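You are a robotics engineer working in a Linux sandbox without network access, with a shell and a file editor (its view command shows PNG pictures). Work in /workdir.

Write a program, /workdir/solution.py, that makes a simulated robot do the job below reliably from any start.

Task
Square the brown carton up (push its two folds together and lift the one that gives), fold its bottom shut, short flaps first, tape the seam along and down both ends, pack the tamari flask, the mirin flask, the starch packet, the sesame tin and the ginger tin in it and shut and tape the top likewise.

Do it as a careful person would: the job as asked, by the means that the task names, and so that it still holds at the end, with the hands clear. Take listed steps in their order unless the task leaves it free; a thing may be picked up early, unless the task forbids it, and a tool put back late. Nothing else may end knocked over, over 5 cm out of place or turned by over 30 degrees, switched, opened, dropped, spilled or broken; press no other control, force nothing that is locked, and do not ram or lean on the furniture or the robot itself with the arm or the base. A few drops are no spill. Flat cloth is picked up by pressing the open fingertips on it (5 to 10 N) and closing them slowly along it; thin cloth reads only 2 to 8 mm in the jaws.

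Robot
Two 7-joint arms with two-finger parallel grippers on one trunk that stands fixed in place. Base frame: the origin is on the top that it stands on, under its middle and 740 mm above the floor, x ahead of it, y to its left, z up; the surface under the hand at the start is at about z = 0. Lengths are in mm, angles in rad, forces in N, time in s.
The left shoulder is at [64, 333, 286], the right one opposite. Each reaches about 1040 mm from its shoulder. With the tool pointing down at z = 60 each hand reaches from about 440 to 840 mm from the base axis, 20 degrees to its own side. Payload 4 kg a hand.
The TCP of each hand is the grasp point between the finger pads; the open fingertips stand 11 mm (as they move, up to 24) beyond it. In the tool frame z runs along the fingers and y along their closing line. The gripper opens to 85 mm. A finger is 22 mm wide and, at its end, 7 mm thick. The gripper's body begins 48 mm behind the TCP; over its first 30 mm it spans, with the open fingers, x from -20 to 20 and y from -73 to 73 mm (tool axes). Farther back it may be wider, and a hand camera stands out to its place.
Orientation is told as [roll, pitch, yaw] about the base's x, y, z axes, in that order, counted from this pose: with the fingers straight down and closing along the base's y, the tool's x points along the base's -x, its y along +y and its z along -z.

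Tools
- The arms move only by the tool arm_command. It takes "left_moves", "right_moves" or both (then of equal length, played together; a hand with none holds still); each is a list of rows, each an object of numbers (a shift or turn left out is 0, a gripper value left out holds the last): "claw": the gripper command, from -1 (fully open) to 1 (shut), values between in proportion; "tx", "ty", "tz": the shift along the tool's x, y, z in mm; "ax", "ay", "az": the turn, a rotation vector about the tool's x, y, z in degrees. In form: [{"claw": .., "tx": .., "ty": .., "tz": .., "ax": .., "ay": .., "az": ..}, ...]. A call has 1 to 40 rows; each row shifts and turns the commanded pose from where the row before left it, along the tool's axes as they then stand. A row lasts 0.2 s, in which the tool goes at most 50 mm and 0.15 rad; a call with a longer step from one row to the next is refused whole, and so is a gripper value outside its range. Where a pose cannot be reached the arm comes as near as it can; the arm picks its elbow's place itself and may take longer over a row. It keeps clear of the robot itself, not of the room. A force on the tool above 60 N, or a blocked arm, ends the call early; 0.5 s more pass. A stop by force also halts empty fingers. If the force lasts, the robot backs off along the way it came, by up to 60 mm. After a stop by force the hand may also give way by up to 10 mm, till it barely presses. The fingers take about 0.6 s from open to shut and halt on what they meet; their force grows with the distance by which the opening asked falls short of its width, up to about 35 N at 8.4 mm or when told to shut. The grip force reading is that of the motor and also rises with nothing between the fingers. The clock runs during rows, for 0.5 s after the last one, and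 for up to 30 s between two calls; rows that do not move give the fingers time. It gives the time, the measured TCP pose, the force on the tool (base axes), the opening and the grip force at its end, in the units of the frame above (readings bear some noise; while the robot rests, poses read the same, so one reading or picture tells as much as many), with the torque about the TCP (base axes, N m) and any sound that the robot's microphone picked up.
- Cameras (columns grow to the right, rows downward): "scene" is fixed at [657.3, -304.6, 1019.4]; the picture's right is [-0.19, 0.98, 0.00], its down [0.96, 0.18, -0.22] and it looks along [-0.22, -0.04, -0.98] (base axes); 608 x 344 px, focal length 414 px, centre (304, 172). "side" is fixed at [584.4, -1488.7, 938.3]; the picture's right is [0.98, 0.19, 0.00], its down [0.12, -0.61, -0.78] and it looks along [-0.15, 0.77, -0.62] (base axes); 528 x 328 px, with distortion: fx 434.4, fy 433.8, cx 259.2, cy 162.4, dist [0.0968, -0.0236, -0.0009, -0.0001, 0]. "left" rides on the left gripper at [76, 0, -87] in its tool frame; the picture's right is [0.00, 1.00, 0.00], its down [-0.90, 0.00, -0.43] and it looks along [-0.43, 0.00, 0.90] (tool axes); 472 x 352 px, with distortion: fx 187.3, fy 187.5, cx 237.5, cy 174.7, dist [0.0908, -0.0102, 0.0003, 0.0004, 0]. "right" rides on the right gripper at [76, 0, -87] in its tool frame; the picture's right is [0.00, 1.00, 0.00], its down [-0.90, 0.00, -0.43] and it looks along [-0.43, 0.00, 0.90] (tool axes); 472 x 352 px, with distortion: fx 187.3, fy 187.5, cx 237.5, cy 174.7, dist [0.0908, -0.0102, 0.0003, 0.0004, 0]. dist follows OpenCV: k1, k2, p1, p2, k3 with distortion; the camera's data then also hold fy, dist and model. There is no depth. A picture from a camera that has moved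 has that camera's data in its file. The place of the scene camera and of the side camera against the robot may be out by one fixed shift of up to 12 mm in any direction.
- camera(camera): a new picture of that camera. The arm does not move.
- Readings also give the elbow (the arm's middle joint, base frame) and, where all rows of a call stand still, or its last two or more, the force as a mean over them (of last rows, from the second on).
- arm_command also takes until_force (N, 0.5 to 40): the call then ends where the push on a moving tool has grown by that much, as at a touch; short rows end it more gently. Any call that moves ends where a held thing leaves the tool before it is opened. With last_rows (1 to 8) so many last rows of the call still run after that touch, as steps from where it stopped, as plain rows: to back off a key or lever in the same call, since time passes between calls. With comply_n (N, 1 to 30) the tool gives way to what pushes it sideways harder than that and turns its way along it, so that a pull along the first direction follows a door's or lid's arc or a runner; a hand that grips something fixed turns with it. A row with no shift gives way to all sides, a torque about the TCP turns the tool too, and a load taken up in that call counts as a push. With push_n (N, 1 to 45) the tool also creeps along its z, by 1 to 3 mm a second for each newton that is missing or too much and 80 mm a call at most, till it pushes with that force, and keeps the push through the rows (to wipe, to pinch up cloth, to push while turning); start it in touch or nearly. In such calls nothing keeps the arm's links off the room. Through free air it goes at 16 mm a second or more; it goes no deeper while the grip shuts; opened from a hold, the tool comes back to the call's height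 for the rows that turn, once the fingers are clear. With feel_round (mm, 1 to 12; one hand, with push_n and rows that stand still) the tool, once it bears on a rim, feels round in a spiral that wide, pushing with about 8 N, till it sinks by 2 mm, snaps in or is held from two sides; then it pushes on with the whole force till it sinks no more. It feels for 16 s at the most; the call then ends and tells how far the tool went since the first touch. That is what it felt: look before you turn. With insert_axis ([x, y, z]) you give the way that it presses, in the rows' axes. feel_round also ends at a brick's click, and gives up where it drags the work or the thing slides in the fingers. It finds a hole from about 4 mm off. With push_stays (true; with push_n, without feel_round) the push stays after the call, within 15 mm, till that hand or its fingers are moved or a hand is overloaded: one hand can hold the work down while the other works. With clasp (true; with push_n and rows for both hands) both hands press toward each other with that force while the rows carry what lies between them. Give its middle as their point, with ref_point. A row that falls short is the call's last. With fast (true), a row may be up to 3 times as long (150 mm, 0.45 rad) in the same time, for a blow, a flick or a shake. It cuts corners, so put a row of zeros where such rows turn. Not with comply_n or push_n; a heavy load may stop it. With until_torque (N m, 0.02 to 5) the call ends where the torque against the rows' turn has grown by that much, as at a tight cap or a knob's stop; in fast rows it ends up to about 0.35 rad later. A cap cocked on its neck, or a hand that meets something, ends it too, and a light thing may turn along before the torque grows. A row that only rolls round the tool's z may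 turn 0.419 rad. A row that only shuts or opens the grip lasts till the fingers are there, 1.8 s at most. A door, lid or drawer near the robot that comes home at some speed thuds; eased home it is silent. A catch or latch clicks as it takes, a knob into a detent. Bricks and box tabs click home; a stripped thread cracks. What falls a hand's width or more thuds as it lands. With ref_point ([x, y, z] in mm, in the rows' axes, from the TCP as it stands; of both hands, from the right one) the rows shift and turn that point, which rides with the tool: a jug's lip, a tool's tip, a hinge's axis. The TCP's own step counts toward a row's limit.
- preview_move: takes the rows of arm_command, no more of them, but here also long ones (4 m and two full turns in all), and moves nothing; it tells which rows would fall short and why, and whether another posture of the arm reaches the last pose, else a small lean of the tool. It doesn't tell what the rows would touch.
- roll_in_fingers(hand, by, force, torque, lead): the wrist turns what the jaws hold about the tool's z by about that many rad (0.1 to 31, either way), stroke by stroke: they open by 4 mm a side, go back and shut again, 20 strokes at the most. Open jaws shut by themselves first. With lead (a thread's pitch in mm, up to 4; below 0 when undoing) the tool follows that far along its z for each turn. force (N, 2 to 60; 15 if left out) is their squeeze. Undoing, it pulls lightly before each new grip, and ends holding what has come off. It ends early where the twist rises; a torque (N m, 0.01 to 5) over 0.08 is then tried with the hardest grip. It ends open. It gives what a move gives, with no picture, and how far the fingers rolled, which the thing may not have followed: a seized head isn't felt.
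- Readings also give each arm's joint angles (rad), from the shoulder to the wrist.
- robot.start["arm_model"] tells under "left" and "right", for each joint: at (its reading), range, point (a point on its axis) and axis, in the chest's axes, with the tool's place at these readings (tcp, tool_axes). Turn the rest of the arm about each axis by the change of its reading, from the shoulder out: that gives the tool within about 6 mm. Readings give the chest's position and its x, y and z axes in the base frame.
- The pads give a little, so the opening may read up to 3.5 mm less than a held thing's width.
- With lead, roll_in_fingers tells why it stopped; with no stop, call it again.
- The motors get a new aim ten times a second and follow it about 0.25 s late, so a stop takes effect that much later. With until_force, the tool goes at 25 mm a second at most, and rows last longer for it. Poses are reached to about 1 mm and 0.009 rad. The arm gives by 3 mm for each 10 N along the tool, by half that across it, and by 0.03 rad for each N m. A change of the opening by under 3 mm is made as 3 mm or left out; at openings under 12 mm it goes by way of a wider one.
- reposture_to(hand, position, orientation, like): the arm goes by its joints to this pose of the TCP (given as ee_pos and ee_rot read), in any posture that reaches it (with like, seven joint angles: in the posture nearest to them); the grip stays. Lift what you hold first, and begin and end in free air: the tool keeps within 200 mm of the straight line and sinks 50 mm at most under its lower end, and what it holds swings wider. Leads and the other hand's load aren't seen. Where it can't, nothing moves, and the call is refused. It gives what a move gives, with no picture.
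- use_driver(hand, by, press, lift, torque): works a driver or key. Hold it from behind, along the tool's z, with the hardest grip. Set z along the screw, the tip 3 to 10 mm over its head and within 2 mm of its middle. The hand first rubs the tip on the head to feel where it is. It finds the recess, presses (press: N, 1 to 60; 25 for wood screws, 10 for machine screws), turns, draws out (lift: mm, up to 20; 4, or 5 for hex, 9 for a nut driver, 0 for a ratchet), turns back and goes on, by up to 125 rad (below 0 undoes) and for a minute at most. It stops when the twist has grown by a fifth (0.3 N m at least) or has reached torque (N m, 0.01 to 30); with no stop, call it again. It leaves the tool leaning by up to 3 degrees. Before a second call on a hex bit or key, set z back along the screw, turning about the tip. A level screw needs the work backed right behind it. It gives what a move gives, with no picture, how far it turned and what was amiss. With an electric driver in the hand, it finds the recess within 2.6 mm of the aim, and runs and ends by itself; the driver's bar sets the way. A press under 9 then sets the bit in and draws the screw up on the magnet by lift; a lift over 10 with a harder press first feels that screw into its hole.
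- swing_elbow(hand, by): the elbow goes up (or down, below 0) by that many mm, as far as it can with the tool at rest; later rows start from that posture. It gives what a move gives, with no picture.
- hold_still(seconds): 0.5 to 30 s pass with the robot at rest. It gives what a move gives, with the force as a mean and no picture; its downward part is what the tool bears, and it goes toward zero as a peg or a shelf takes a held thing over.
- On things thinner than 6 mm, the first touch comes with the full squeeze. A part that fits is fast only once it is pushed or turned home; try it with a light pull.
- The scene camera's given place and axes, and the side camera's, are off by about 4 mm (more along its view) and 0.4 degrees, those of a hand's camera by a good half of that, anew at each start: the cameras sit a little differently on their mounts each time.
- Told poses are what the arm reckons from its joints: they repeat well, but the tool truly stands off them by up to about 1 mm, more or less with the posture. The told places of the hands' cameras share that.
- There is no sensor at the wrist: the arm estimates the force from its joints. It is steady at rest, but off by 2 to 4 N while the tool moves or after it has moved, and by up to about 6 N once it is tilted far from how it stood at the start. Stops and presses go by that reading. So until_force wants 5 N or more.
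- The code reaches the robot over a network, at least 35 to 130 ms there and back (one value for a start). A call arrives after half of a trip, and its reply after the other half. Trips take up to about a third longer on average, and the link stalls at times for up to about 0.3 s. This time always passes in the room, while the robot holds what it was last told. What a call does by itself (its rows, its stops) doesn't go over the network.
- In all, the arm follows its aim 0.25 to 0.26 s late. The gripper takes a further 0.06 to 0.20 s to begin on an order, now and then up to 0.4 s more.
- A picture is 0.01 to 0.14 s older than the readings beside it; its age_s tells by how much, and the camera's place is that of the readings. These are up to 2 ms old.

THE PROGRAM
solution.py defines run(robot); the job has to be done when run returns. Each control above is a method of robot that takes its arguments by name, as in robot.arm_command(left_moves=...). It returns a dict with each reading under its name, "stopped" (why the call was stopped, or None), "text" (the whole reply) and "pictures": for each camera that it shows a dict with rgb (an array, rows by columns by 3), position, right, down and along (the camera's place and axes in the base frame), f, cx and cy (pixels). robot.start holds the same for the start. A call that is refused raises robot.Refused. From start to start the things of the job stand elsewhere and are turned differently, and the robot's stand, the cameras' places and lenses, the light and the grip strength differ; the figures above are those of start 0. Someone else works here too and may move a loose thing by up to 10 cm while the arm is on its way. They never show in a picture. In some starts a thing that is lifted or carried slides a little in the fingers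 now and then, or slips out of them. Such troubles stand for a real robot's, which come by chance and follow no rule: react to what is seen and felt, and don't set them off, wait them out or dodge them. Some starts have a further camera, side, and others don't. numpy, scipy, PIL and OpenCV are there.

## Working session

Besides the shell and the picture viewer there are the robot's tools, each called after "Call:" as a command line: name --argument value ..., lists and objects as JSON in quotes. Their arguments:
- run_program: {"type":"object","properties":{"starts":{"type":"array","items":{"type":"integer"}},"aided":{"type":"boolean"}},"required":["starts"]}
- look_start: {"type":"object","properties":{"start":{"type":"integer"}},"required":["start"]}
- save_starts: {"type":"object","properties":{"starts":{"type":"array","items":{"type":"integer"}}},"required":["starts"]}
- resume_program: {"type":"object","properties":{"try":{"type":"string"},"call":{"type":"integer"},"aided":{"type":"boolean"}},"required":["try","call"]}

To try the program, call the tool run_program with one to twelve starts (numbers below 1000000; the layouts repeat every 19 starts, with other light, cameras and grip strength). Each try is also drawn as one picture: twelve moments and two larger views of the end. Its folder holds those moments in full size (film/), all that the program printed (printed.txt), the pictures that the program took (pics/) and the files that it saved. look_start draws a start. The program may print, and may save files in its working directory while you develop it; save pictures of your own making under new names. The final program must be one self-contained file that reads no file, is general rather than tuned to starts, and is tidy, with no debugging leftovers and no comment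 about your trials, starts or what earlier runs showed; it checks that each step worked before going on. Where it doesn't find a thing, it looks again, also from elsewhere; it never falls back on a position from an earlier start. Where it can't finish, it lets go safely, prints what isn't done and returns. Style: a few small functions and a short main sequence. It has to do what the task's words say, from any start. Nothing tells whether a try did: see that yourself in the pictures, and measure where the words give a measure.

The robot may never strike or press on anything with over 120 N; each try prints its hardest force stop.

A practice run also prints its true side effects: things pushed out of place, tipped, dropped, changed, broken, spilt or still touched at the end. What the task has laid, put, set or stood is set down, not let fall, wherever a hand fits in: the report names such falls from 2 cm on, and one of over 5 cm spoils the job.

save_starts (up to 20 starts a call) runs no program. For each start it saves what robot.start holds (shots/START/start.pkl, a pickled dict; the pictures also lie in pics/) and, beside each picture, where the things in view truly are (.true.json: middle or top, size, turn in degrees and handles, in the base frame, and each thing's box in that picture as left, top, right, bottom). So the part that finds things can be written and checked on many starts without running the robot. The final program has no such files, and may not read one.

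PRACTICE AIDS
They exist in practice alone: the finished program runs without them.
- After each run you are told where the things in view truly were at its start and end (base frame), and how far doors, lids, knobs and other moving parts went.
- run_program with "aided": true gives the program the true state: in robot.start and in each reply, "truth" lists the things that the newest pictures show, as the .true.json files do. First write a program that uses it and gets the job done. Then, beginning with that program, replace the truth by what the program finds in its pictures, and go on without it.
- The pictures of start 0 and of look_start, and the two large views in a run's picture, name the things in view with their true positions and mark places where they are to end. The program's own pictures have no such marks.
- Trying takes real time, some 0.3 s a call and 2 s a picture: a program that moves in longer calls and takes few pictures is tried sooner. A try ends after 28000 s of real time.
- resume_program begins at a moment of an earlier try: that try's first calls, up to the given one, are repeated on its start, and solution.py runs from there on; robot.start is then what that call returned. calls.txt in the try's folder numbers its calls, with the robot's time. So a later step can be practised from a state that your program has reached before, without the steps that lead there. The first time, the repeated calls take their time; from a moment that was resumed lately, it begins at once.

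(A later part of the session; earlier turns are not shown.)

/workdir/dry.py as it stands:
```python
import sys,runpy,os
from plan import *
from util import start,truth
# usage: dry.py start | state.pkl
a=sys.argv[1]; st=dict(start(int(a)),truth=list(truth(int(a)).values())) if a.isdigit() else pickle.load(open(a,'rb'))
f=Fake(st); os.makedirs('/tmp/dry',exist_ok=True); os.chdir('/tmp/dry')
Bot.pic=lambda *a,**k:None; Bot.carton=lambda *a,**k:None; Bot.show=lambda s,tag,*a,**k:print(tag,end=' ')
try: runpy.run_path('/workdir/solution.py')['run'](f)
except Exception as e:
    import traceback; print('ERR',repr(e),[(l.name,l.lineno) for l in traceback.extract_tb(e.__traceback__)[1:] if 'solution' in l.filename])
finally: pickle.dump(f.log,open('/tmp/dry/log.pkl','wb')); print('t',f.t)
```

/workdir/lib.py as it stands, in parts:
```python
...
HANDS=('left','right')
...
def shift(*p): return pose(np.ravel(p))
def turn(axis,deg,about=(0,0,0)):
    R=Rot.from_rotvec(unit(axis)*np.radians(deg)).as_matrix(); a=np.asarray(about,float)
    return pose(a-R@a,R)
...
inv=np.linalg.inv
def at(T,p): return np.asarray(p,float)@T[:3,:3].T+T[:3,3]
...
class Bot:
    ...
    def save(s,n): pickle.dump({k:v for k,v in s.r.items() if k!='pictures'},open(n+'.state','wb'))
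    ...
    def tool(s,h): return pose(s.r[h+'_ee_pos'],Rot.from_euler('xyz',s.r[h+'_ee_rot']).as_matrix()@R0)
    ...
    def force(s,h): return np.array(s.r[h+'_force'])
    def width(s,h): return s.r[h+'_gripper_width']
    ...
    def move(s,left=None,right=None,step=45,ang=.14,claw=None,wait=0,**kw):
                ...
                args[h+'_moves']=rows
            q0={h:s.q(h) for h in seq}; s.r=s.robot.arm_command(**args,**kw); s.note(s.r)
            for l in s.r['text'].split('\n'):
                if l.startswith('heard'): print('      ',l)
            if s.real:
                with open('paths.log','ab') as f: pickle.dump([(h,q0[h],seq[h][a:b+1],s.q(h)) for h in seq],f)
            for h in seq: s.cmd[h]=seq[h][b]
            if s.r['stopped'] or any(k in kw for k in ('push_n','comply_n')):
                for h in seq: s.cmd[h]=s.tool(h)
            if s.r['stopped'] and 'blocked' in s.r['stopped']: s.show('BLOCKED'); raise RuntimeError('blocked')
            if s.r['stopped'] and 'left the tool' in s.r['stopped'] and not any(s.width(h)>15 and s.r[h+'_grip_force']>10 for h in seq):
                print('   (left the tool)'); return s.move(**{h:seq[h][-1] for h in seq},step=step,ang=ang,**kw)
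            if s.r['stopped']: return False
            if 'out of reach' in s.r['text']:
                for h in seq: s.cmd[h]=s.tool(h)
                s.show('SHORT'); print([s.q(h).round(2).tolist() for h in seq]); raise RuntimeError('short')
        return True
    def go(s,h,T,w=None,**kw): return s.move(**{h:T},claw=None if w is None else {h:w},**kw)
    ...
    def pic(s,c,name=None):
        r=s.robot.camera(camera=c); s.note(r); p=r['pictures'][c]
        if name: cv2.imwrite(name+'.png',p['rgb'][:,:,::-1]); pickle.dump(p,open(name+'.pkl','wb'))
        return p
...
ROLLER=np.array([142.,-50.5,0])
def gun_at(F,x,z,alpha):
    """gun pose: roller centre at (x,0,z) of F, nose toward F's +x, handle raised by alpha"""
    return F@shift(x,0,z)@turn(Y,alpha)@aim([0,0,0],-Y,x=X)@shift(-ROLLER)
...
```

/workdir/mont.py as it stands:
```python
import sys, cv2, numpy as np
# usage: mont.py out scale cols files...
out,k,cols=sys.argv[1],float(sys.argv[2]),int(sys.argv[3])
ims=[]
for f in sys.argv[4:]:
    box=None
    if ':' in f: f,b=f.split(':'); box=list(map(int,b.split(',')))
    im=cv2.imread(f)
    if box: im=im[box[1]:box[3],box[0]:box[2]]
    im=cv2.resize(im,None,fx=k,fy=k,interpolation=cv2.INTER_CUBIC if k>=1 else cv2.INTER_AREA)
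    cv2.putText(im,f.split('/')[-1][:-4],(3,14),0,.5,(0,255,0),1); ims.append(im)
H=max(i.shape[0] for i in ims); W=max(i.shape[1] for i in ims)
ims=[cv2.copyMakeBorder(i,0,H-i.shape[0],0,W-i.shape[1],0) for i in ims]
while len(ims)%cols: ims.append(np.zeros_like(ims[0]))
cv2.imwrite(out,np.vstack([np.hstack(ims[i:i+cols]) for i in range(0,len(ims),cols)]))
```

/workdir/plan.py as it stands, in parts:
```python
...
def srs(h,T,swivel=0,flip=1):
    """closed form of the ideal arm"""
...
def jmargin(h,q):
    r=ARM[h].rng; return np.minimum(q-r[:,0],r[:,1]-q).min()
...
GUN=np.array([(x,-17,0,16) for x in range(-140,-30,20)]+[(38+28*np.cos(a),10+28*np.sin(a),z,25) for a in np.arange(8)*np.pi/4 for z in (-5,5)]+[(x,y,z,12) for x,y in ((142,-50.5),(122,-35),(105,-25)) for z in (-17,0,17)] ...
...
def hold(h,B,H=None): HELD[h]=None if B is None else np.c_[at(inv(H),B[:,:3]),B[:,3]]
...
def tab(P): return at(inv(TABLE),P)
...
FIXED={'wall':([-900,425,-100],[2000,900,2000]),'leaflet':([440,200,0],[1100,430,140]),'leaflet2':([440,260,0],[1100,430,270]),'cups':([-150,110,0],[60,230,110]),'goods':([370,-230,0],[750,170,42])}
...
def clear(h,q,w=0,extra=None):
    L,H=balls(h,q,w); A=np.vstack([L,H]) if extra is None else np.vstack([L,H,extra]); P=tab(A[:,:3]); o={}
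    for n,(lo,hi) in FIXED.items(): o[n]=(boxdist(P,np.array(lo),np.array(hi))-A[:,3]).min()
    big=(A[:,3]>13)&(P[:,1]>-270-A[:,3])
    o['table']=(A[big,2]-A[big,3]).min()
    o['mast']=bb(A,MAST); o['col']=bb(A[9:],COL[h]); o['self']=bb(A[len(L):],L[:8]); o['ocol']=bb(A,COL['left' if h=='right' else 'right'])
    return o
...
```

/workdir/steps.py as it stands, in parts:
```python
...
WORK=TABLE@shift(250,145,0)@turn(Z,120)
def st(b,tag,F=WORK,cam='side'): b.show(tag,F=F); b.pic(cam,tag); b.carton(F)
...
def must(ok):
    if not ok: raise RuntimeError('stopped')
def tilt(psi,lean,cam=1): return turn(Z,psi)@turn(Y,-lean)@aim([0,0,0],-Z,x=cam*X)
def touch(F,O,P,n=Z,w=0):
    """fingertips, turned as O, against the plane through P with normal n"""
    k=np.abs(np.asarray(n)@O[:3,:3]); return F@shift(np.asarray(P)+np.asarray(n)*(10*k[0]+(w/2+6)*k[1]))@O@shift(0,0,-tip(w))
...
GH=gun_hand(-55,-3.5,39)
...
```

Call:
resume_program --try "041_start3" --call 87 --aided true

```text
start 3: the program ran to its end; ended at 200 s after 16 calls; force stops 0; side effects: tape gun is still touched; picture: runs/045_start3/film.png
truly, at the start (base frame, mm): brown carton middle [422.0, -502.0, 2.0], turned -53.0 degrees; tamari flask middle [211.0, -491.0, 17.0], turned -105.0 degrees; brown carton inside top [389.0, -527.0, 74.0], turned -53.0 degrees; mirin flask middle [281.0, -375.0, 17.0], turned -45.0 degrees; starch packet middle [331.0, -287.0, 18.0], turned 30.0 degrees; sesame tin middle [398.0, -211.0, 19.0], turned -22.0 degrees; ginger tin middle [503.0, -323.0, 20.0], turned -163.0 degrees; brown carton left wall middle [404.0, -478.0, 8.0], turned to 2.0 degrees (shut 90.0, open 0.0); brown carton left bottom flap middle [340.0, -526.0, 8.0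], turned to 0.0 degrees (shut 90.0, open 0.0); brown carton left top flap middle [468.0, -430.0, 8.0], turned to 0.0 degrees (shut 90.0, open 0.0); brown carton front bottom flap middle [355.0, -552.0, 2.0], turned to 0.0 degrees (shut 90.0, open 0.0); brown carton front top flap middle [490.0, -452.0, 2.0], turned to 0.0 degrees (shut 90.0, open 0.0); brown carton back wall middle [506.0, -614.0, 11.0], turned to 178.0 degrees (shut 90.0, open 0.0); brown carton back bottom flap middle [439.0, -664.0, 11.0], turned to 0.0 degrees (shut 90.0, open 0.0); brown carton back top flap middle [573.0, -564.0, 11.0], turned to 0.0 degrees (shut 90.0, open 0.0); brown carton right wall middle [524.0, -639.0, 4.0], turned to 2.0 degrees (shut 90.0, open 0.0)
truly, at the end (base frame, mm): brown carton middle [192.0, -95.0, 119.0], turned -102.0 degrees; tamari flask middle [211.0, -491.0, 17.0], turned -105.0 degrees; brown carton inside top [262.0, -110.0, 161.0], turned -102.0 degrees; mirin flask middle [281.0, -375.0, 17.0], turned -45.0 degrees; starch packet middle [331.0, -287.0, 18.0], turned 30.0 degrees; sesame tin middle [398.0, -211.0, 19.0], turned -22.0 degrees; ginger tin middle [503.0, -323.0, 20.0], turned -163.0 degrees; red tape gun middle [220.0, -291.0, 302.0], turned 78.0 degrees; brown carton front bottom flap middle [226.0, -102.0, 167.0], turned to 90.3 degrees (shut 90.0, open 0.0); brown carton left bottom flap middle [274.0, -47.0, 163.0], turned to 89.9 degrees (shut 90.0, open 0.0); brown carton back bottom flap middle [296.0, -121.0, 167.0], turned to 90.1 degrees (shut 90.0, open 0.0); brown carton right bottom flap middle [249.0, -176.0, 163.0], turned to 89.9 degrees (shut 90.0, open 0.0); brown carton left wall middle [283.0, -12.0, 119.0],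 turned to 88.4 degrees (shut 90.0, open 0.0); brown carton back wall middle [331.0, -128.0, 119.0], turned to 91.6 degrees (shut 90.0, open 0.0); brown carton right wall middle [240.0, -211.0, 119.0], turned to 88.4 degrees (shut 90.0, open 0.0); brown carton front top flap middle [191.0, -95.0, 35.0], turned to -0.3 degrees (shut 90.0, open 0.0)
truly, parts that move: brown carton left wall turns from 90 (shut) to 0 (open) degrees: 2 at the start, 2 to 88.4 on the way, 88.4 at the end; brown carton left bottom flap turns from 90 (shut) to 0 (open) degrees: 0 at the start, 0 to 90 on the way, 89.9 at the end; brown carton left top flap turns from 90 (shut) to 0 (open) degrees: 0 at the start, 0 to 0 on the way, 0 at the end; brown carton front bottom flap turns from 90 (shut) to 0 (open) degrees: 0 at the start, 0 to 90.3 on the way, 90.3 at the end; brown carton front top flap turns from 90 (shut) to 0 (open) degrees: 0 at the start, -0.6 to 0 on the way, -0.3 at the end; brown carton back wall turns from 90 (shut) to 0 (open) degrees: 178 at the start, 91.6 to 178 on the way, 91.6 at the end; brown carton back bottom flap turns from 90 (shut) to 0 (open) degrees: 0 at the start, 0 to 90.2 on the way, 90.1 at the end; brown carton back top flap turns from 90 (shut) to 0 (open) degrees: 0 at the start, 0 to 2.7 on the way, 1.4 at the end
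[176] wall: R p[117.5   4.2 303.8] e1.6/2.0 F[ 5.2 -1.5 -2.7] w22.4
       heard: rip, rip, rip
[181] top: R p[ 58.4   5.1 376.9] e4.4/0.3 F[-0.  -2.4  6.8] w22.0
   (left the tool)
[185] free: R p[ 58.5   5.3 377.3] e4.8/0.4 F[-0.6 -2.  -1.9] w22.0
       heard: rip
[187] x40: R p[ 19.2   5.  375.9] e4.4/0.2 F[ 0.5 -1.1 -1. ] w22.0
[188] x20: R p[-20.5   5.2 373. ] e4.6/0.4 F[-0.5 -1.  -2.2] w22.0
[190] x0: R p[-59.3   5.2 368. ] e4.4/0.5 F[-0.8 -0.7 -1.4] w22.0
       heard: snap, rip
[191] x-20: R p[-97.7   6.4 360.9] e4.7/0.3 F[-0.4 -2.3 -0.4] w22.0
       heard: rip
[193] x-40: R p[-135.     5.4  353. ] e4.5/0.4 F[-1.  -2.  -0.6] w22.0
       heard: rip
[194] x-60: R p[-172.3    5.4  342.9] e4.6/0.3 F[-1.  -0.6  1.3] w22.0
       heard: rip
[196] x-80: R p[-207.6    5.2  330.7] e4.0/0.3 F[-1.9 -0.5  1. ] w22.0
       heard: rip
[198] x-100: R p[-242.2    5.1  317.6] e4.0/0.2 F[-1.9 -1.4  2.5] w22.0
```

```bash
cd /workdir; python - <<'EOF'
s=open('lib.py').read()
s=s.replace("""                for h in seq: s.cmd[h]=s.tool(h)
            if s.r['stopped'] and 'blocked'""","""                for h in (HANDS if s.r['stopped'] else seq): s.cmd[h]=s.tool(h)
            if s.r['stopped'] and 'blocked'""")
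open('lib.py','w').write(s)
EOF
cat >> steps.py <<'EOF'
class Roll:
    def __init__(s,b,F,top,H,now): s.b,s.F,s.top,s.H,s.now=b,F,top,H,np.array(now,float)
    def __call__(s,*p,step=5,**kw):
        path=[]
        for k in p:
            k=np.array(k,float); d=k-s.now; n=int(max(np.hypot(*d[:2])/step,abs(d[2])/2))+1
            path+=[gun_at(s.F,x,s.top+z,a)@s.H for x,z,a in (s.now+d*(i+1)/n for i in range(n))]; s.now=k
        must(s.b.go(R,path,**kw))
    def say(s,tag=''):
        b=s.b; G=inv(s.F)@b.tool(R)@inv(s.H)
        print(f"   {tag} cmd{s.now} roller{at(G,ROLLER)-[0,0,s.top]} F{b.force(R)@s.F[:3,:3]} My{np.array(b.r['right_wrist_torque'])@s.F[:3,1]:.2f} w{b.width(R):.1f} L{b.force(L)@s.F[:3,:3]}")
EOF
cat > solution.py <<'EOF'
import sys; sys.path.insert(0,'/workdir')
from steps import *
def run(robot):
    b=Bot(robot); F=WORK@shift(-36,9,0)@turn(Z,3); H=GH; hold(R,GUN,H); top=169
    b.cmd[L]=shift(0,0,-5)@b.cmd[L]; g=Roll(b,F,top,H,(135,30,85))
    g((135,30,85),(135,-65,85),step=30); g((100,-65,85),wait=3); g.say()
    g((100,-5,85),(98,4,85),(60,4,80)); g.say()
    OL=tilt(300,25,-1)
    b.go(L,[shift(0,0,30)@b.cmd[L],touch(F,OL,[40,115,top+60],w=85)],85); g.say('free')
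    for x in (0,-50,-90): g((x,4-(60-x)*.04,80-(60-x)*.33)); g.say()
    b.go(L,[touch(F,OL,[45,0,top+60],w=85)]); b.pic(L,'l1'); b.go(L,touch(F,OL,[45,0,top-6],w=85),step=8,wait=2); g.say('hold'); b.save('end')
    for x,z in ((-105,-2),(-112,-4),(-117,-8),(-117,-16),(-115,-24),(-115,-34),(-115,-44),(-115,-54),(-115,-64)): g((x,z,30),step=3); g.say()
    st(b,'down',F)
    g((-180,-64,30)); g.say(); st(b,'off',F)
EOF
python dry.py runs/041_start3/end.state | grep '!'
```

```text
   ! 0 r.joint 21 [0.2, 0.75, -0.87, 1.06, -0.31, 1.83, -1.21]
   ! 9 r.joint 25 [-1.27, 0.87, -1.06, 1.88, -0.07, 1.8, 0.31]
   ! 10 r.joint 23 [-1.28, 0.88, -1.06, 1.87, -0.06, 1.81, 0.32]
   ! 11 r.joint 23 [-1.29, 0.89, -1.05, 1.87, -0.04, 1.81, 0.33]
   ! 12 r.joint 24 [-1.28, 0.9, -1.05, 1.87, -0.04, 1.81, 0.33]
down    ! 18 r.joint 19 [-1.34, 1.02, -0.97, 1.8, 0.14, 1.85, 0.41]
```

Call:
resume_program --try "041_start3" --call 87 --aided true

```text
start 3: the program ran to its end; ended at 212 s after 22 calls; force stops 0; side effects: carton back bottom is still touched; carton front bottom is still touched; tape gun is still touched; picture: runs/046_start3/film.png
truly, at the start (base frame, mm): brown carton middle [422.0, -502.0, 2.0], turned -53.0 degrees; tamari flask middle [211.0, -491.0, 17.0], turned -105.0 degrees; brown carton inside top [389.0, -527.0, 74.0], turned -53.0 degrees; mirin flask middle [281.0, -375.0, 17.0], turned -45.0 degrees; starch packet middle [331.0, -287.0, 18.0], turned 30.0 degrees; sesame tin middle [398.0, -211.0, 19.0], turned -22.0 degrees; ginger tin middle [503.0, -323.0, 20.0], turned -163.0 degrees; brown carton left wall middle [404.0, -478.0, 8.0], turned to 2.0 degrees (shut 90.0, open 0.0); brown carton left bottom flap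 middle [340.0, -526.0, 8.0], turned to 0.0 degrees (shut 90.0, open 0.0); brown carton left top flap middle [468.0, -430.0, 8.0], turned to 0.0 degrees (shut 90.0, open 0.0); brown carton front bottom flap middle [355.0, -552.0, 2.0], turned to 0.0 degrees (shut 90.0, open 0.0); brown carton front top flap middle [490.0, -452.0, 2.0], turned to 0.0 degrees (shut 90.0, open 0.0); brown carton back wall middle [506.0, -614.0, 11.0], turned to 178.0 degrees (shut 90.0, open 0.0); brown carton back bottom flap middle [439.0, -664.0, 11.0], turned to 0.0 degrees (shut 90.0, open 0.0); brown carton back top flap middle [573.0, -564.0, 11.0], turned to 0.0 degrees (shut 90.0, open 0.0); brown carton right wall middle [524.0, -639.0, 4.0], turned to 2.0 degrees (shut 90.0, open 0.0)
truly, at the end (base frame, mm): brown carton middle [191.0, -95.0, 119.0], turned -102.0 degrees; tamari flask middle [211.0, -491.0, 17.0], turned -105.0 degrees; brown carton inside top [261.0, -110.0, 161.0], turned -102.0 degrees; mirin flask middle [281.0, -375.0, 17.0], turned -45.0 degrees; starch packet middle [331.0, -287.0, 18.0], turned 30.0 degrees; sesame tin middle [398.0, -211.0, 19.0], turned -22.0 degrees; ginger tin middle [503.0, -323.0, 20.0], turned -163.0 degrees; brown carton left bottom flap middle [274.0, -47.0, 163.0], turned to 90.0 degrees (shut 90.0, open 0.0); brown carton front bottom flap middle [226.0, -103.0, 167.0], turned to 90.3 degrees (shut 90.0, open 0.0); brown carton back bottom flap middle [296.0, -121.0, 167.0], turned to 90.3 degrees (shut 90.0, open 0.0); red tape gun middle [203.0, -382.0, 222.0], turned 77.0 degrees; brown carton left wall middle [282.0, -12.0, 119.0], turned to 88.4 degrees (shut 90.0, open 0.0); brown carton back wall middle [331.0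, -129.0, 119.0], turned to 91.6 degrees (shut 90.0, open 0.0); brown carton right bottom flap middle [248.0, -177.0, 163.0], turned to 90.0 degrees (shut 90.0, open 0.0); brown carton right wall middle [240.0, -212.0, 119.0], turned to 88.4 degrees (shut 90.0, open 0.0); brown carton front top flap middle [191.0, -95.0, 35.0], turned to 0.0 degrees (shut 90.0, open 0.0)
truly, parts that move: brown carton left wall turns from 90 (shut) to 0 (open) degrees: 2 at the start, 2 to 88.4 on the way, 88.4 at the end; brown carton left bottom flap turns from 90 (shut) to 0 (open) degrees: 0 at the start, 0 to 90 on the way, 90 at the end; brown carton left top flap turns from 90 (shut) to 0 (open) degrees: 0 at the start, 0 to 0 on the way, 0 at the end; brown carton front bottom flap turns from 90 (shut) to 0 (open) degrees: 0 at the start, 0 to 90.3 on the way, 90.3 at the end; brown carton front top flap turns from 90 (shut) to 0 (open) degrees: 0 at the start, -0.5 to 0 on the way, 0 at the end; brown carton back wall turns from 90 (shut) to 0 (open) degrees: 178 at the start, 91.6 to 178 on the way, 91.6 at the end; brown carton back bottom flap turns from 90 (shut) to 0 (open) degrees: 0 at the start, 0 to 90.3 on the way, 90.3 at the end; brown carton back top flap turns from 90 (shut) to 0 (open) degrees: 0 at the start, 0 to 2.7 on the way, 1.4 at the end
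    cmd[100. -65.  85.] roller[107.9   1.  -65. ] F[ 5.1 -1.9 -2.5] My-1.03 w22.4 L[-2.8  0.   8.8]
       heard: rip, rip, rip, rip
    cmd[60.  4. 80.] roller[60.   1.1  8.1] F[ 0.  -2.5  4.9] My-0.25 w22.0 L[-2.5  0.4  8.3]
   free cmd[60.  4. 80.] roller[59.7  1.8  8.2] F[-0.1 -2.1  4.7] My-0.25 w22.0 L[ 0.6 -0.7  0. ]
       heard: rip, rip
    cmd[ 0.   1.6 60.2] roller[2.8 2.2 7.6] F[ 1.1 -1.   6.2] My-0.63 w22.0 L[ 0.5 -0.7  0.1]
       heard: rip, rip
    cmd[-50.   -0.4  43.7] roller[-46.6   2.6   6.8] F[-2.  -0.7  5.3] My-1.03 w22.4 L[ 0.5 -0.7  0. ]
       heard: rip, rip
    cmd[-90.   -2.   30.5] roller[-88.    2.7   6.3] F[-1.5 -2.3  5.1] My-1.05 w22.4 L[ 0.5 -0.7  0.1]
   hold cmd[-90.   -2.   30.5] roller[-87.9   2.8   6.3] F[-1.5 -2.2  5. ] My-1.04 w22.4 L[ 0.7  0.2 12.4]
    cmd[-105.   -2.   30.] roller[-103.6    2.4    5.8] F[-1.2 -0.6  4.9] My-1.18 w22.4 L[ 0.7  0.4 12.4]
    cmd[-112.   -4.   30.] roller[-115.     1.9   -0.6] F[-6.3 -0.2  3.9] My-0.45 w22.0 L[ 0.8  0.4 12.2]
    cmd[-117.   -8.   30.] roller[-119.3    1.9   -7. ] F[-1.3 -1.  -3.5] My0.11 w22.0 L[ 0.9  0.5 12.7]
    cmd[-117.  -16.   30.] roller[-119.3    2.4  -14.6] F[-1.6  0.3 -4. ] My0.15 w22.0 L[ 0.7  0.5 12.4]
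    cmd[-115.  -24.   30.] roller[-118.5    1.4  -23.6] F[-3.7 -0.4 -3.1] My0.28 w22.0 L[ 0.9  0.3 12.4]
    cmd[-115.  -34.   30.] roller[-118.3    1.4  -33. ] F[-1.3 -0.7 -3.8] My0.26 w22.0 L[ 0.7  0.4 12.3]
    cmd[-115.  -44.   30.] roller[-118.6    1.8  -43.9] F[-2.7 -2.2 -3.7] My0.32 w22.0 L[ 0.8  0.5 12.3]
    cmd[-115.  -54.   30.] roller[-118.3    1.7  -53.2] F[-2.1 -2.4 -2.2] My0.28 w22.0 L[ 0.7  0.5 12.4]
    cmd[-115.  -64.   30.] roller[-118.2    1.8  -63.5] F[-0.2 -2.2 -2.3] My0.16 w22.0 L[ 0.7  0.4 12.3]
[208] down: L p[ 43.2   4.5 182.3] e6.1/0.1 F[ 0.7  0.4 12.3] w85.6 R p[-271.3    4.8  233.9] e3.1/0.4 F[-0.2 -2.2 -2.3] w22.0
   carton [ -3.2  71.2 119. ] [200.0, 96.0, 4.0] yaw -102.0 tilt 90  bbf=90 btf=1 bw=92 fbf=90 ftf=0 lbf=90 lw=88 rw=88
    cmd[-180.  -64.   30.] roller[-182.1    1.1  -63.1] F[ 0.2 -1.4 -2.9] My0.25 w22.0 L[ 0.7  0.2 12.4]
[211] off: L p[ 43.2   4.5 182.3] e6.1/0.1 F[ 0.7  0.2 12.4] w85.6 R p[-335.4    4.6  234.1] e2.4/0.3 F[ 0.2 -1.4 -2.9] w22.0
   carton [ -3.2  71.2 119. ] [200.0, 96.0, 4.0] yaw -102.0 tilt 90  bbf=90 bw=92 fbf=90 ftf=0 lbf=90 lw=88 rbf=90 rw=88
```

```bash
cd /workdir; python mont.py v/m.png 3 3 runs/046_start3/{down,off}.png:140,0,320,150 runs/046_start3/l1.png:130,60,310,210
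```

```text
(no output)
```

View /workdir/v/m.png

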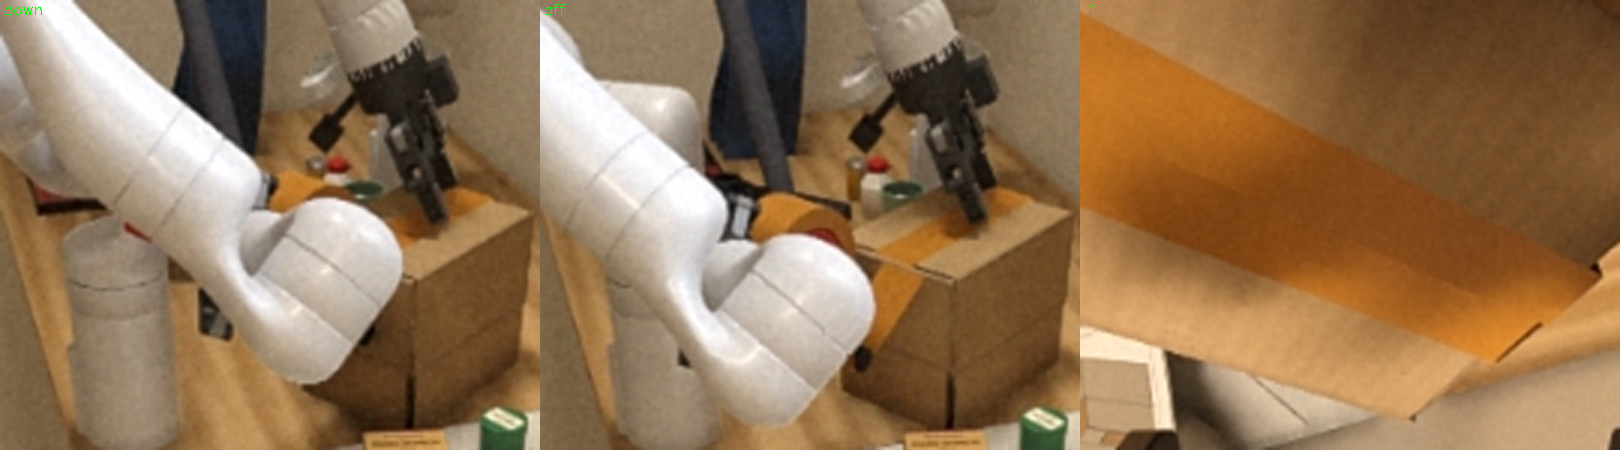

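```bash
cd /workdir; sed -n 96,102p runs/046_start3/calls.txt; cat > solution.py <<'EOF'
import sys; sys.path.insert(0,'/workdir')
from steps import *
def run(robot):
    b=Bot(robot); F=WORK@shift(-36,9,0)@turn(Z,3); H=GH; hold(R,GUN,H); top=169
    g=Roll(b,F,top,H,(-90,-2,30.5))
    if b.real: b.cmd[R]=gun_at(F,-90,top-2,30.5)@H
    for x,z in ((-105,-2),(-112,-5),(-112,-12),(-110,-20),(-110,-34),(-110,-48),(-110,-62)): g((x,z,30),step=3); g.say()
    st(b,'down',F)
    for a in (38,44,50,56,62,68): g((-110-(a-30)*.1,-62,a)); g.say()
    st(b,'cut',F)
    g((-170,-64,60)); g.say(); st(b,'off',F)
EOF
python dry.py runs/046_start3/end.state | grep '!'
```

```text
96 192.9 s camera
97 195.7 s arm_command
98 197.4 s arm_command
99 198.6 s arm_command
100 200.0 s arm_command
101 201.2 s arm_command
102 202.4 s arm_command
   ! 0 r.joint 25 [-1.27, 0.87, -1.06, 1.88, -0.07, 1.8, 0.31]
   ! 1 r.joint 24 [-1.28, 0.88, -1.06, 1.87, -0.05, 1.81, 0.32]
   ! 2 r.joint 24 [-1.28, 0.89, -1.06, 1.88, -0.05, 1.8, 0.32]
   ! 11 r.arms 22
   ! 12 r.arms 9
cut    ! 13 r.arms 15
```

Call:
resume_program --try "046_start3" --call 97 --aided true

```text
start 3: the program ran to its end; ended at 218 s after 17 calls; force stops 0; side effects: carton back bottom is still touched; carton front bottom is still touched; tape gun is still touched; picture: runs/047_start3/film.png
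truly, at the start (base frame, mm): brown carton middle [422.0, -502.0, 2.0], turned -53.0 degrees; tamari flask middle [211.0, -491.0, 17.0], turned -105.0 degrees; brown carton inside top [389.0, -527.0, 74.0], turned -53.0 degrees; mirin flask middle [281.0, -375.0, 17.0], turned -45.0 degrees; starch packet middle [331.0, -287.0, 18.0], turned 30.0 degrees; sesame tin middle [398.0, -211.0, 19.0], turned -22.0 degrees; ginger tin middle [503.0, -323.0, 20.0], turned -163.0 degrees; brown carton left wall middle [404.0, -478.0, 8.0], turned to 2.0 degrees (shut 90.0, open 0.0); brown carton left bottom flap middle [340.0, -526.0, 8.0], turned to 0.0 degrees (shut 90.0, open 0.0); brown carton left top flap middle [468.0, -430.0, 8.0], turned to 0.0 degrees (shut 90.0, open 0.0); brown carton front bottom flap middle [355.0, -552.0, 2.0], turned to 0.0 degrees (shut 90.0, open 0.0); brown carton front top flap middle [490.0, -452.0, 2.0], turned to 0.0 degrees (shut 90.0, open 0.0); brown carton back wall middle [506.0, -614.0, 11.0], turned to 178.0 degrees (shut 90.0, open 0.0); brown carton back bottom flap middle [439.0, -664.0, 11.0], turned to 0.0 degrees (shut 90.0, open 0.0); brown carton back top flap middle [573.0, -564.0, 11.0], turned to 0.0 degrees (shut 90.0, open 0.0); brown carton right wall middle [524.0, -639.0, 4.0], turned to 2.0 degrees (shut 90.0, open 0.0)
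truly, at the end (base frame, mm): brown carton middle [193.0, -87.0, 119.0], turned -101.0 degrees; tamari flask middle [211.0, -491.0, 17.0], turned -105.0 degrees; brown carton inside top [264.0, -100.0, 161.0], turned -101.0 degrees; mirin flask middle [281.0, -375.0, 17.0], turned -45.0 degrees; starch packet middle [331.0, -287.0, 18.0], turned 30.0 degrees; sesame tin middle [398.0, -211.0, 19.0], turned -22.0 degrees; ginger tin middle [503.0, -323.0, 20.0], turned -163.0 degrees; brown carton front bottom flap middle [228.0, -93.0, 167.0], turned to 90.3 degrees (shut 90.0, open 0.0); brown carton back bottom flap middle [299.0, -111.0, 167.0], turned to 90.2 degrees (shut 90.0, open 0.0); red tape gun middle [219.0, -305.0, 258.0], turned 75.0 degrees; brown carton right bottom flap middle [252.0, -167.0, 163.0], turned to 90.0 degrees (shut 90.0, open 0.0); brown carton back wall middle [334.0, -118.0, 119.0], turned to 91.6 degrees (shut 90.0, open 0.0); brown carton right wall middle [244.0, -202.0, 119.0], turned to 88.4 degrees (shut 90.0, open 0.0); brown carton front top flap middle [194.0, -87.0, 35.0], turned to 0.2 degrees (shut 90.0, open 0.0); brown carton back top flap middle [333.0, -117.0, 35.0], turned to 1.0 degrees (shut 90.0, open 0.0); brown carton right top flap middle [244.0, -202.0, 39.0], turned to 0.2 degrees (shut 90.0, open 0.0)
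truly, parts that move: brown carton left wall turns from 90 (shut) to 0 (open) degrees: 2 at the start, 2 to 2 on the way, 2 at the end; brown carton left bottom flap turns from 90 (shut) to 0 (open) degrees: 0 at the start, 0 to 90 on the way, 90 at the end; brown carton left top flap turns from 90 (shut) to 0 (open) degrees: 0 at the start, 0 to 0 on the way, 0 at the end; brown carton front bottom flap turns from 90 (shut) to 0 (open) degrees: 0 at the start, 0 to 90.3 on the way, 90.3 at the end; brown carton front top flap turns from 90 (shut) to 0 (open) degrees: 0 at the start, -0.5 to 0.2 on the way, 0.2 at the end; brown carton back wall turns from 90 (shut) to 0 (open) degrees: 178 at the start, 91.6 to 178 on the way, 91.6 at the end; brown carton back bottom flap turns from 90 (shut) to 0 (open) degrees: 0 at the start, 0 to 90.3 on the way, 90.2 at the end; brown carton back top flap turns from 90 (shut) to 0 (open) degrees: 0 at the start, 0 to 2.7 on the way, 1 at the end
    cmd[-105.   -2.   30.] roller[-103.7    2.3    6. ] F[-1.  -0.7  5.4] My-1.06 w22.4 L[ 0.6  0.3 12.2]
    cmd[-112.   -5.   30.] roller[-114.8    1.3   -0.5] F[-7.8 -0.4  6.1] My-0.54 w22.4 L[ 0.8  0.4 12.2]
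    cmd[-112.  -12.   30.] roller[-115.3    2.6   -1.3] F[-16.1  -0.7  15.2] My-1.03 w22.4 L[ 0.9  0.4 12.1]
    cmd[-110.  -20.   30.] roller[-114.3    3.8   -5.8] F[-21.3  -0.3  19.2] My-1.32 w23.2 L[ 4.9 -0.7 12.7]
    cmd[-110.  -34.   30.] roller[-113.2    1.8  -34.6] F[-1.6 -0.8 -3.4] My0.18 w22.4 L[ 4.8 -0.  10.4]
    cmd[-110.  -48.   30.] roller[-112.1    2.3  -46.8] F[-1.2 -1.  -3.2] My0.08 w22.4 L[ 4.9  0.  10.6]
    cmd[-110.  -62.   30.] roller[-111.6    2.1  -60.5] F[-1.6 -2.1 -3.3] My0.08 w22.4 L[ 4.9  0.  10.6]
[206] down: L p[ 44.8   4.2 182. ] e1.6/0.7 F[ 4.9  0.  10.6] w86.3 R p[-264.8    5.   236.7] e2.9/0.3 F[-1.6 -2.1 -3.3] w22.4
   carton [  5.3  69.9 119. ] [200.0, 96.0, 4.0] yaw -101.0 tilt 90  bbf=90 btf=1 bw=92 fbf=90 ftf=0 lbf=90 rbf=90 rw=88
    cmd[-110.8  -62.    38. ] roller[-112.4    2.3  -60.1] F[-0.8 -1.1 -4.3] My-0.04 w22.4 L[ 4.8 -0.  10.7]
    cmd[-111.4  -62.    44. ] roller[-113.7    2.5  -60.9] F[-1.7  1.  -3.3] My-0.04 w22.4 L[ 4.8 -0.  10.7]
    cmd[-112.  -62.   50.] roller[-114.     2.7  -60.7] F[-1.6 -1.7 -3.1] My0.15 w22.4 L[ 4.7 -0.1 10.7]
    cmd[-112.6  -62.    56. ] roller[-114.     2.1  -60.6] F[-0.2 -0.4 -3.3] My0.27 w22.4 L[ 4.7 -0.  10.8]
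       heard: snap
    cmd[-113.2  -62.    62. ] roller[-117.7    1.5  -60.5] F[-4.2 -0.5 -1.8] My0.20 w22.4 L[ 4.7 -0.  10.6]
    cmd[-113.8  -62.    68. ] roller[-124.2    2.6  -58.7] F[-10.1  -0.8   6.9] My0.93 w22.4 L[ 4.8  0.2 10.8]
[214] cut: L p[ 44.8   4.3 181.9] e1.6/0.7 F[ 4.8  0.2 10.8] w86.3 R p[-161.6    4.7  306.6] e6.8/1.6 F[-10.1  -0.8   6.9] w22.4
   carton [  5.1  70.9 119. ] [200.0, 96.0, 4.0] yaw -101.0 tilt 90  bbf=90 btf=1 bw=92 fbf=90 ftf=0 lbf=90 rbf=90 rw=88
    cmd[-170.  -64.   60.] roller[-174.2    1.6  -63.1] F[ 0.2 -1.4 -3.4] My0.07 w22.4 L[ 4.9  0.2 10.8]
[217] off: L p[ 44.7   4.3 182. ] e1.4/0.7 F[ 4.9  0.2 10.8] w86.3 R p[-241.9    5.   293.9] e3.3/0.6 F[ 0.2 -1.4 -3.4] w22.4
   carton [  5.1  70.9 119. ] [200.0, 96.0, 4.0] yaw -101.0 tilt 90  bbf=90 btf=1 bw=92 fbf=90 ftf=0 lbf=90 rbf=90 rw=88
```

```bash
cd /workdir; cat > solution.py <<'EOF'
import sys; sys.path.insert(0,'/workdir')
from steps import *
def run(robot):
    b=Bot(robot); F=WORK@shift(-36,9,0)@turn(Z,3); H=GH; hold(R,GUN,H); top=169
    g=Roll(b,F,top,H,(-90,-2,30.5))
    if b.real: b.cmd[R]=gun_at(F,-90,top-2,30.5)@H
    g((-105,-2,30),(-112,-3,30),(-117,-8,30),(-117,-16,30),step=3); g.say()
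    ax=[float(v) for v in F[:3,0]@b.cmd[R][:3,:3]]
    b.go(R,b.cmd[R],wait=6,push_n=7,insert_axis=ax); g.say('push')
    if b.real: print(b.r['text'][-300:])
    b.go(R,shift(0,0,-22)@b.cmd[R],step=4,push_n=7,insert_axis=ax); g.say('push')
    b.go(R,shift(0,0,-22)@b.cmd[R],step=4,push_n=7,insert_axis=ax); g.say('push')
    st(b,'down',F); x,_,z=at(inv(F)@b.tool(R)@inv(H),ROLLER); z-=top; g.now=np.array([x,z,30])
    for a in (38,44,48,52,56,60): g((x,z,a)); g.say()
    st(b,'cut',F)
    g((-170,-64,50)); g.say(); g((-170,60,50),step=20); st(b,'off',F); b.save('end')
EOF
python dry.py runs/046_start3/end.state | grep '!'
```

```text
   ! 0 r.joint 23 [-1.29, 0.89, -1.05, 1.87, -0.04, 1.81, 0.33]
   ! 1 r.joint 25 [-1.28, 0.91, -1.04, 1.88, -0.03, 1.79, 0.33]
   ! 11 r.joint 3 [-1.34, 1.01, -1.76, 1.69, -0.07, 2.01, -0.61]
```

Call:
resume_program --try "046_start3" --call 97 --aided true

```text
start 3: the program ran to its end; ended at 218 s after 15 calls; force stops 0; side effects: carton back bottom is still touched; carton front bottom is still touched; tape gun is still touched; picture: runs/048_start3/film.png
truly, at the start (base frame, mm): brown carton middle [422.0, -502.0, 2.0], turned -53.0 degrees; tamari flask middle [211.0, -491.0, 17.0], turned -105.0 degrees; brown carton inside top [389.0, -527.0, 74.0], turned -53.0 degrees; mirin flask middle [281.0, -375.0, 17.0], turned -45.0 degrees; starch packet middle [331.0, -287.0, 18.0], turned 30.0 degrees; sesame tin middle [398.0, -211.0, 19.0], turned -22.0 degrees; ginger tin middle [503.0, -323.0, 20.0], turned -163.0 degrees; brown carton left wall middle [404.0, -478.0, 8.0], turned to 2.0 degrees (shut 90.0, open 0.0); brown carton left bottom flap middle [340.0, -526.0, 8.0], turned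 to 0.0 degrees (shut 90.0, open 0.0); brown carton left top flap middle [468.0, -430.0, 8.0], turned to 0.0 degrees (shut 90.0, open 0.0); brown carton front bottom flap middle [355.0, -552.0, 2.0], turned to 0.0 degrees (shut 90.0, open 0.0); brown carton front top flap middle [490.0, -452.0, 2.0], turned to 0.0 degrees (shut 90.0, open 0.0); brown carton back wall middle [506.0, -614.0, 11.0], turned to 178.0 degrees (shut 90.0, open 0.0); brown carton back bottom flap middle [439.0, -664.0, 11.0], turned to 0.0 degrees (shut 90.0, open 0.0); brown carton back top flap middle [573.0, -564.0, 11.0], turned to 0.0 degrees (shut 90.0, open 0.0); brown carton right wall middle [524.0, -639.0, 4.0], turned to 2.0 degrees (shut 90.0, open 0.0)
truly, at the end (base frame, mm): brown carton middle [191.0, -94.0, 119.0], turned -102.0 degrees; tamari flask middle [211.0, -491.0, 17.0], turned -105.0 degrees; brown carton inside top [261.0, -109.0, 161.0], turned -102.0 degrees; mirin flask middle [281.0, -375.0, 17.0], turned -45.0 degrees; starch packet middle [331.0, -287.0, 18.0], turned 30.0 degrees; sesame tin middle [398.0, -211.0, 19.0], turned -22.0 degrees; ginger tin middle [503.0, -323.0, 20.0], turned -163.0 degrees; brown carton left bottom flap middle [274.0, -46.0, 163.0], turned to 90.0 degrees (shut 90.0, open 0.0); brown carton front bottom flap middle [226.0, -102.0, 167.0], turned to 90.3 degrees (shut 90.0, open 0.0); brown carton back bottom flap middle [296.0, -120.0, 167.0], turned to 90.3 degrees (shut 90.0, open 0.0); red tape gun middle [217.0, -327.0, 373.0], turned 76.0 degrees; brown carton left wall middle [283.0, -12.0, 119.0], turned to 88.4 degrees (shut 90.0, open 0.0); brown carton back wall middle [331.0, -128.0, 119.0], turned to 91.6 degrees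 (shut 90.0, open 0.0); brown carton right bottom flap middle [248.0, -176.0, 163.0], turned to 90.0 degrees (shut 90.0, open 0.0); brown carton right wall middle [240.0, -211.0, 119.0], turned to 88.4 degrees (shut 90.0, open 0.0); brown carton front top flap middle [191.0, -94.0, 35.0], turned to 0.2 degrees (shut 90.0, open 0.0)
truly, parts that move: brown carton left wall turns from 90 (shut) to 0 (open) degrees: 2 at the start, 2 to 88.4 on the way, 88.4 at the end; brown carton left bottom flap turns from 90 (shut) to 0 (open) degrees: 0 at the start, 0 to 90 on the way, 90 at the end; brown carton left top flap turns from 90 (shut) to 0 (open) degrees: 0 at the start, 0 to 0 on the way, 0 at the end; brown carton front bottom flap turns from 90 (shut) to 0 (open) degrees: 0 at the start, 0 to 90.3 on the way, 90.3 at the end; brown carton front top flap turns from 90 (shut) to 0 (open) degrees: 0 at the start, -0.1 to 0.2 on the way, 0.2 at the end; brown carton back wall turns from 90 (shut) to 0 (open) degrees: 178 at the start, 91.6 to 178 on the way, 91.6 at the end; brown carton back bottom flap turns from 90 (shut) to 0 (open) degrees: 0 at the start, 0 to 90.3 on the way, 90.3 at the end; brown carton back top flap turns from 90 (shut) to 0 (open) degrees: 0 at the start, 0 to 0 on the way, 0 at the end
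    cmd[-117.  -16.   30.] roller[-119.9    2.1  -15.2] F[-2.6  0.2 -2.4] My0.12 w22.0 L[ 0.8  0.4 12.4]
   push cmd[-117.  -16.   30.] roller[-118.1    1.5  -15.8] F[-5.6 -0.5 -1.2] My0.42 w22.0 L[ 0.9  0.3 12.3]
right_grip_force: 23.1
right_joint angles: [-1.279, 0.888, -1.04, 1.88, -0.033, 1.794, 0.326]
right_elbow: [145.1, -641.9, 556.0]
right joints allow a turn about the tool's z of: [4.887, -4.712]
chest position: [0.1, -0.1, 285.9]
chest axes: [[1.0, 0.0, 0.0001], [0.0, 1.0, 0.0], [-0.0001, 0.0, 1.0]]
       heard: rip
   push cmd[-117.  -16.   30.] roller[-117.4    0.8  -39.1] F[-6.7 -1.4 -1.6] My0.55 w22.0 L[ 0.9  0.4 12.3]
       heard: rip
   push cmd[-117.  -16.   30.] roller[-117.1    2.   -61.2] F[-6.6 -1.4 -1.3] My0.57 w22.0 L[ 0.8  0.5 12.2]
[205] down: L p[ 43.4   4.6 182.4] e0.1/0.1 F[ 0.8  0.5 12.2] w85.6 R p[-268.3    5.   238.5] e0.0/0.0 F[-6.6 -1.4 -1.3] w22.0
   carton [ -3.2  71.2 119. ] [200.0, 96.0, 4.0] yaw -102.0 tilt 90  bbf=90 bw=92 fbf=90 ftf=0 lbf=90 lw=88 rbf=90 rw=88
    cmd[-117.1  -61.2   38. ] roller[-117.     0.8  -61.4] F[-5.4 -1.  -2.8] My0.78 w22.4 L[ 0.8  0.4 12.4]
    cmd[-117.1  -61.2   44. ] roller[-117.     0.4  -61.4] F[-3.7 -1.5 -2.1] My0.76 w22.4 L[ 0.8  0.5 12.5]
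    cmd[-117.1  -61.2   48. ] roller[-117.2    0.1  -60.6] F[-4.9  0.4 -2.8] My0.59 w22.4 L[ 0.8  0.5 12.4]
       heard: snap
    cmd[-117.1  -61.2   52. ] roller[-118.6    0.5  -60.3] F[-7.6 -0.7 -2.1] My0.81 w22.4 L[ 0.8  0.6 12.4]
    cmd[-117.1  -61.2   56. ] roller[-120.9    0.5  -59.1] F[-10.   -1.    1.3] My0.94 w22.4 L[ 1.1  0.6 12.5]
    cmd[-117.1  -61.2   60. ] roller[-123.6    2.1  -57.9] F[-13.4  -1.1   5.4] My1.01 w22.4 L[ 2.3  1.2 12.7]
[213] cut: L p[ 43.9   4.6 182.2] e0.6/0.1 F[ 2.3  1.2 12.7] w85.6 R p[-190.     4.2  299.6] e5.6/1.0 F[-13.4  -1.1   5.4] w22.4
   carton [ -2.2  71.4 119. ] [200.0, 96.0, 4.0] yaw -102.0 tilt 90  bbf=90 bw=92 fbf=90 ftf=0 lbf=90 lw=88 rbf=90 rw=88
    cmd[-170.  -64.   50.] roller[-166.6   -0.9  -62.5] F[-0.2  0.2 -3.6] My0.13 w22.4 L[ 2.2  1.1 12.8]
[218] off: L p[ 43.8   4.6 182.2] e0.5/0.2 F[ 2.1  0.8 12.6] w85.6 R p[-271.7    3.1  401.9] e1.0/1.0 F[-1.5 -2.  -3.6] w22.4
   carton [ -2.2  71.4 119. ] [200.0, 96.0, 4.0] yaw -102.0 tilt 90  bbf=90 bw=92 fbf=90 ftf=0 lbf=90 lw=88 rbf=90 rw=88
```

```bash
cd /workdir; python mont.py v/m.png 4 3 runs/048_start3/off.png:170,10,340,160; tail -1 runs/048_start3/calls.txt
```

```text
112 218.0 s camera
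```

View /workdir/v/m.png

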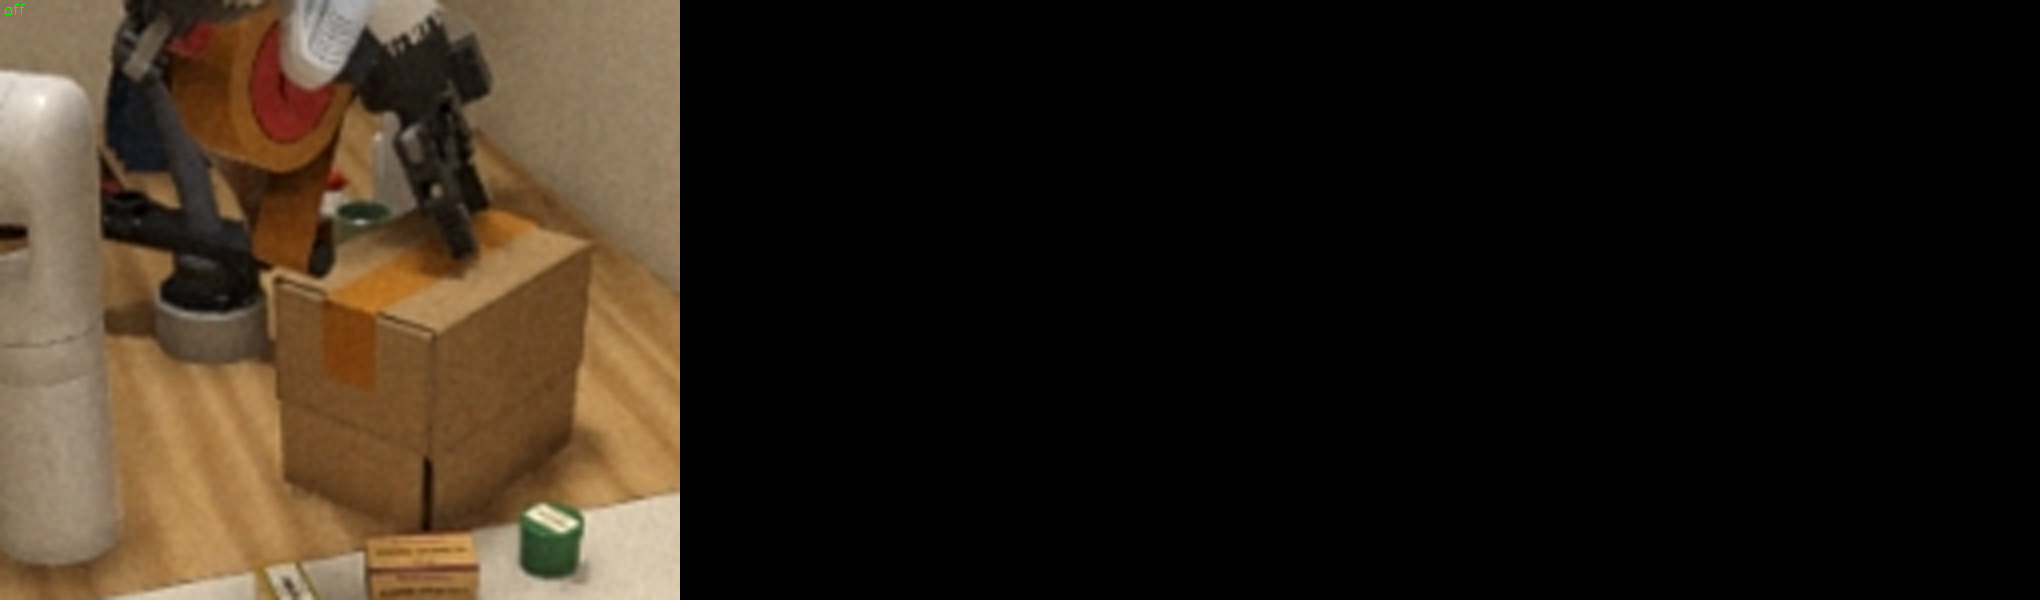

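```bash
cd /workdir; cat > t2.py <<'EOF'
from steps import *
import itertools
FIXED.pop('goods')
def clasp_pose(C,side,half,phi,beta,w,cam):
    """C: x along the clasp axis, z up, origin between the contacts"""
    O=turn(X,phi)@turn(Y,side*beta)@aim([0,0,0],-Z,x=cam*side*X)
    return touch(C,O,[side*half,0,0],side*X,w)
def score(h,T,w):
    q=srs(h,T,0)
    if q is None: return -99,'reach'
    c=clear(h,q,w); c['table']+=25; c['joint']=jmargin(h,q)*200; k=min(c,key=c.get); return c[k],k
if __name__=='__main__':
  for name,A,half,zs in (('x',np.eye(4),104,(119,74,50)),('y',turn(Z,90),74,(119,104,50))):
    for F in (WORK,TABLE@shift(270,160,0)@turn(Z,135),TABLE@shift(260,200,0)@turn(Z,150),TABLE@shift(260,200,0)@turn(Z,90)):
      for s in (1,-1):
        o=[]
        for h,side in ((L,1),(R,-1)):
            res=[]
            for p0,beta,cam in itertools.product(range(-80,-9,10),(20,30,45,60),(1,-1)):
                m=min(score(h,clasp_pose(F@shift(0,0,z)@A,side,half,s*(p0+d),beta,50,cam),50) for z,d in ((zs[0],0),(zs[1],0),(150,30),(150,60),(zs[1],90),(zs[2],90)))
                res.append((round(m[0]),m[1],p0,beta,cam))
            o.append(max(res))
        print(name,tab(F[:3,3])[:2],s,o)
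EOF
python t2.py
```

```text
x [250. 145.] 1 [(-99, 'reach', -40, 20, 1), (-99, 'reach', -10, 60, 1)]
x [250. 145.] -1 [(-99, 'reach', -10, 45, 1), (-99, 'reach', -10, 60, 1)]
x [270. 160.] 1 [(-99, 'reach', -50, 20, 1), (10, 'joint', -10, 60, 1)]
x [270. 160.] -1 [(-99, 'reach', -10, 45, 1), (13, 'joint', -80, 60, 1)]
x [260. 200.] 1 [(-99, 'reach', -60, 30, 1), (22, 'leaflet', -70, 60, 1)]
x [260. 200.] -1 [(-99, 'reach', -10, 60, 1), (22, 'leaflet', -20, 60, 1)]
x [260. 200.] 1 [(-64, 'leaflet2', -40, 20, 1), (0, 'joint', -40, 20, 1)]
x [260. 200.] -1 [(-66, 'wall', -50, 20, 1), (-1, 'mast', -50, 20, 1)]
y [250. 145.] 1 [(-19, 'mast', -70, 30, 1), (25, 'leaflet2', -70, 20, -1)]
y [250. 145.] -1 [(-23, 'mast', -20, 30, 1), (25, 'leaflet2', -20, 20, -1)]
y [270. 160.] 1 [(-40, 'mast', -60, 45, 1), (-22, 'leaflet', -70, 20, -1)]
y [270. 160.] -1 [(-34, 'mast', -40, 45, 1), (-34, 'leaflet', -10, 20, -1)]
y [260. 200.] 1 [(-16, 'ocol', -60, 30, 1), (-44, 'wall', -70, 20, -1)]
y [260. 200.] -1 [(-16, 'ocol', -30, 30, 1), (-68, 'wall', -30, 20, 1)]
y [260. 200.] 1 [(-19, 'mast', -60, 20, 1), (-22, 'leaflet', -80, 30, -1)]
y [260. 200.] -1 [(-19, 'wall', -40, 20, -1), (-9, 'leaflet2', -10, 30, -1)]
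```

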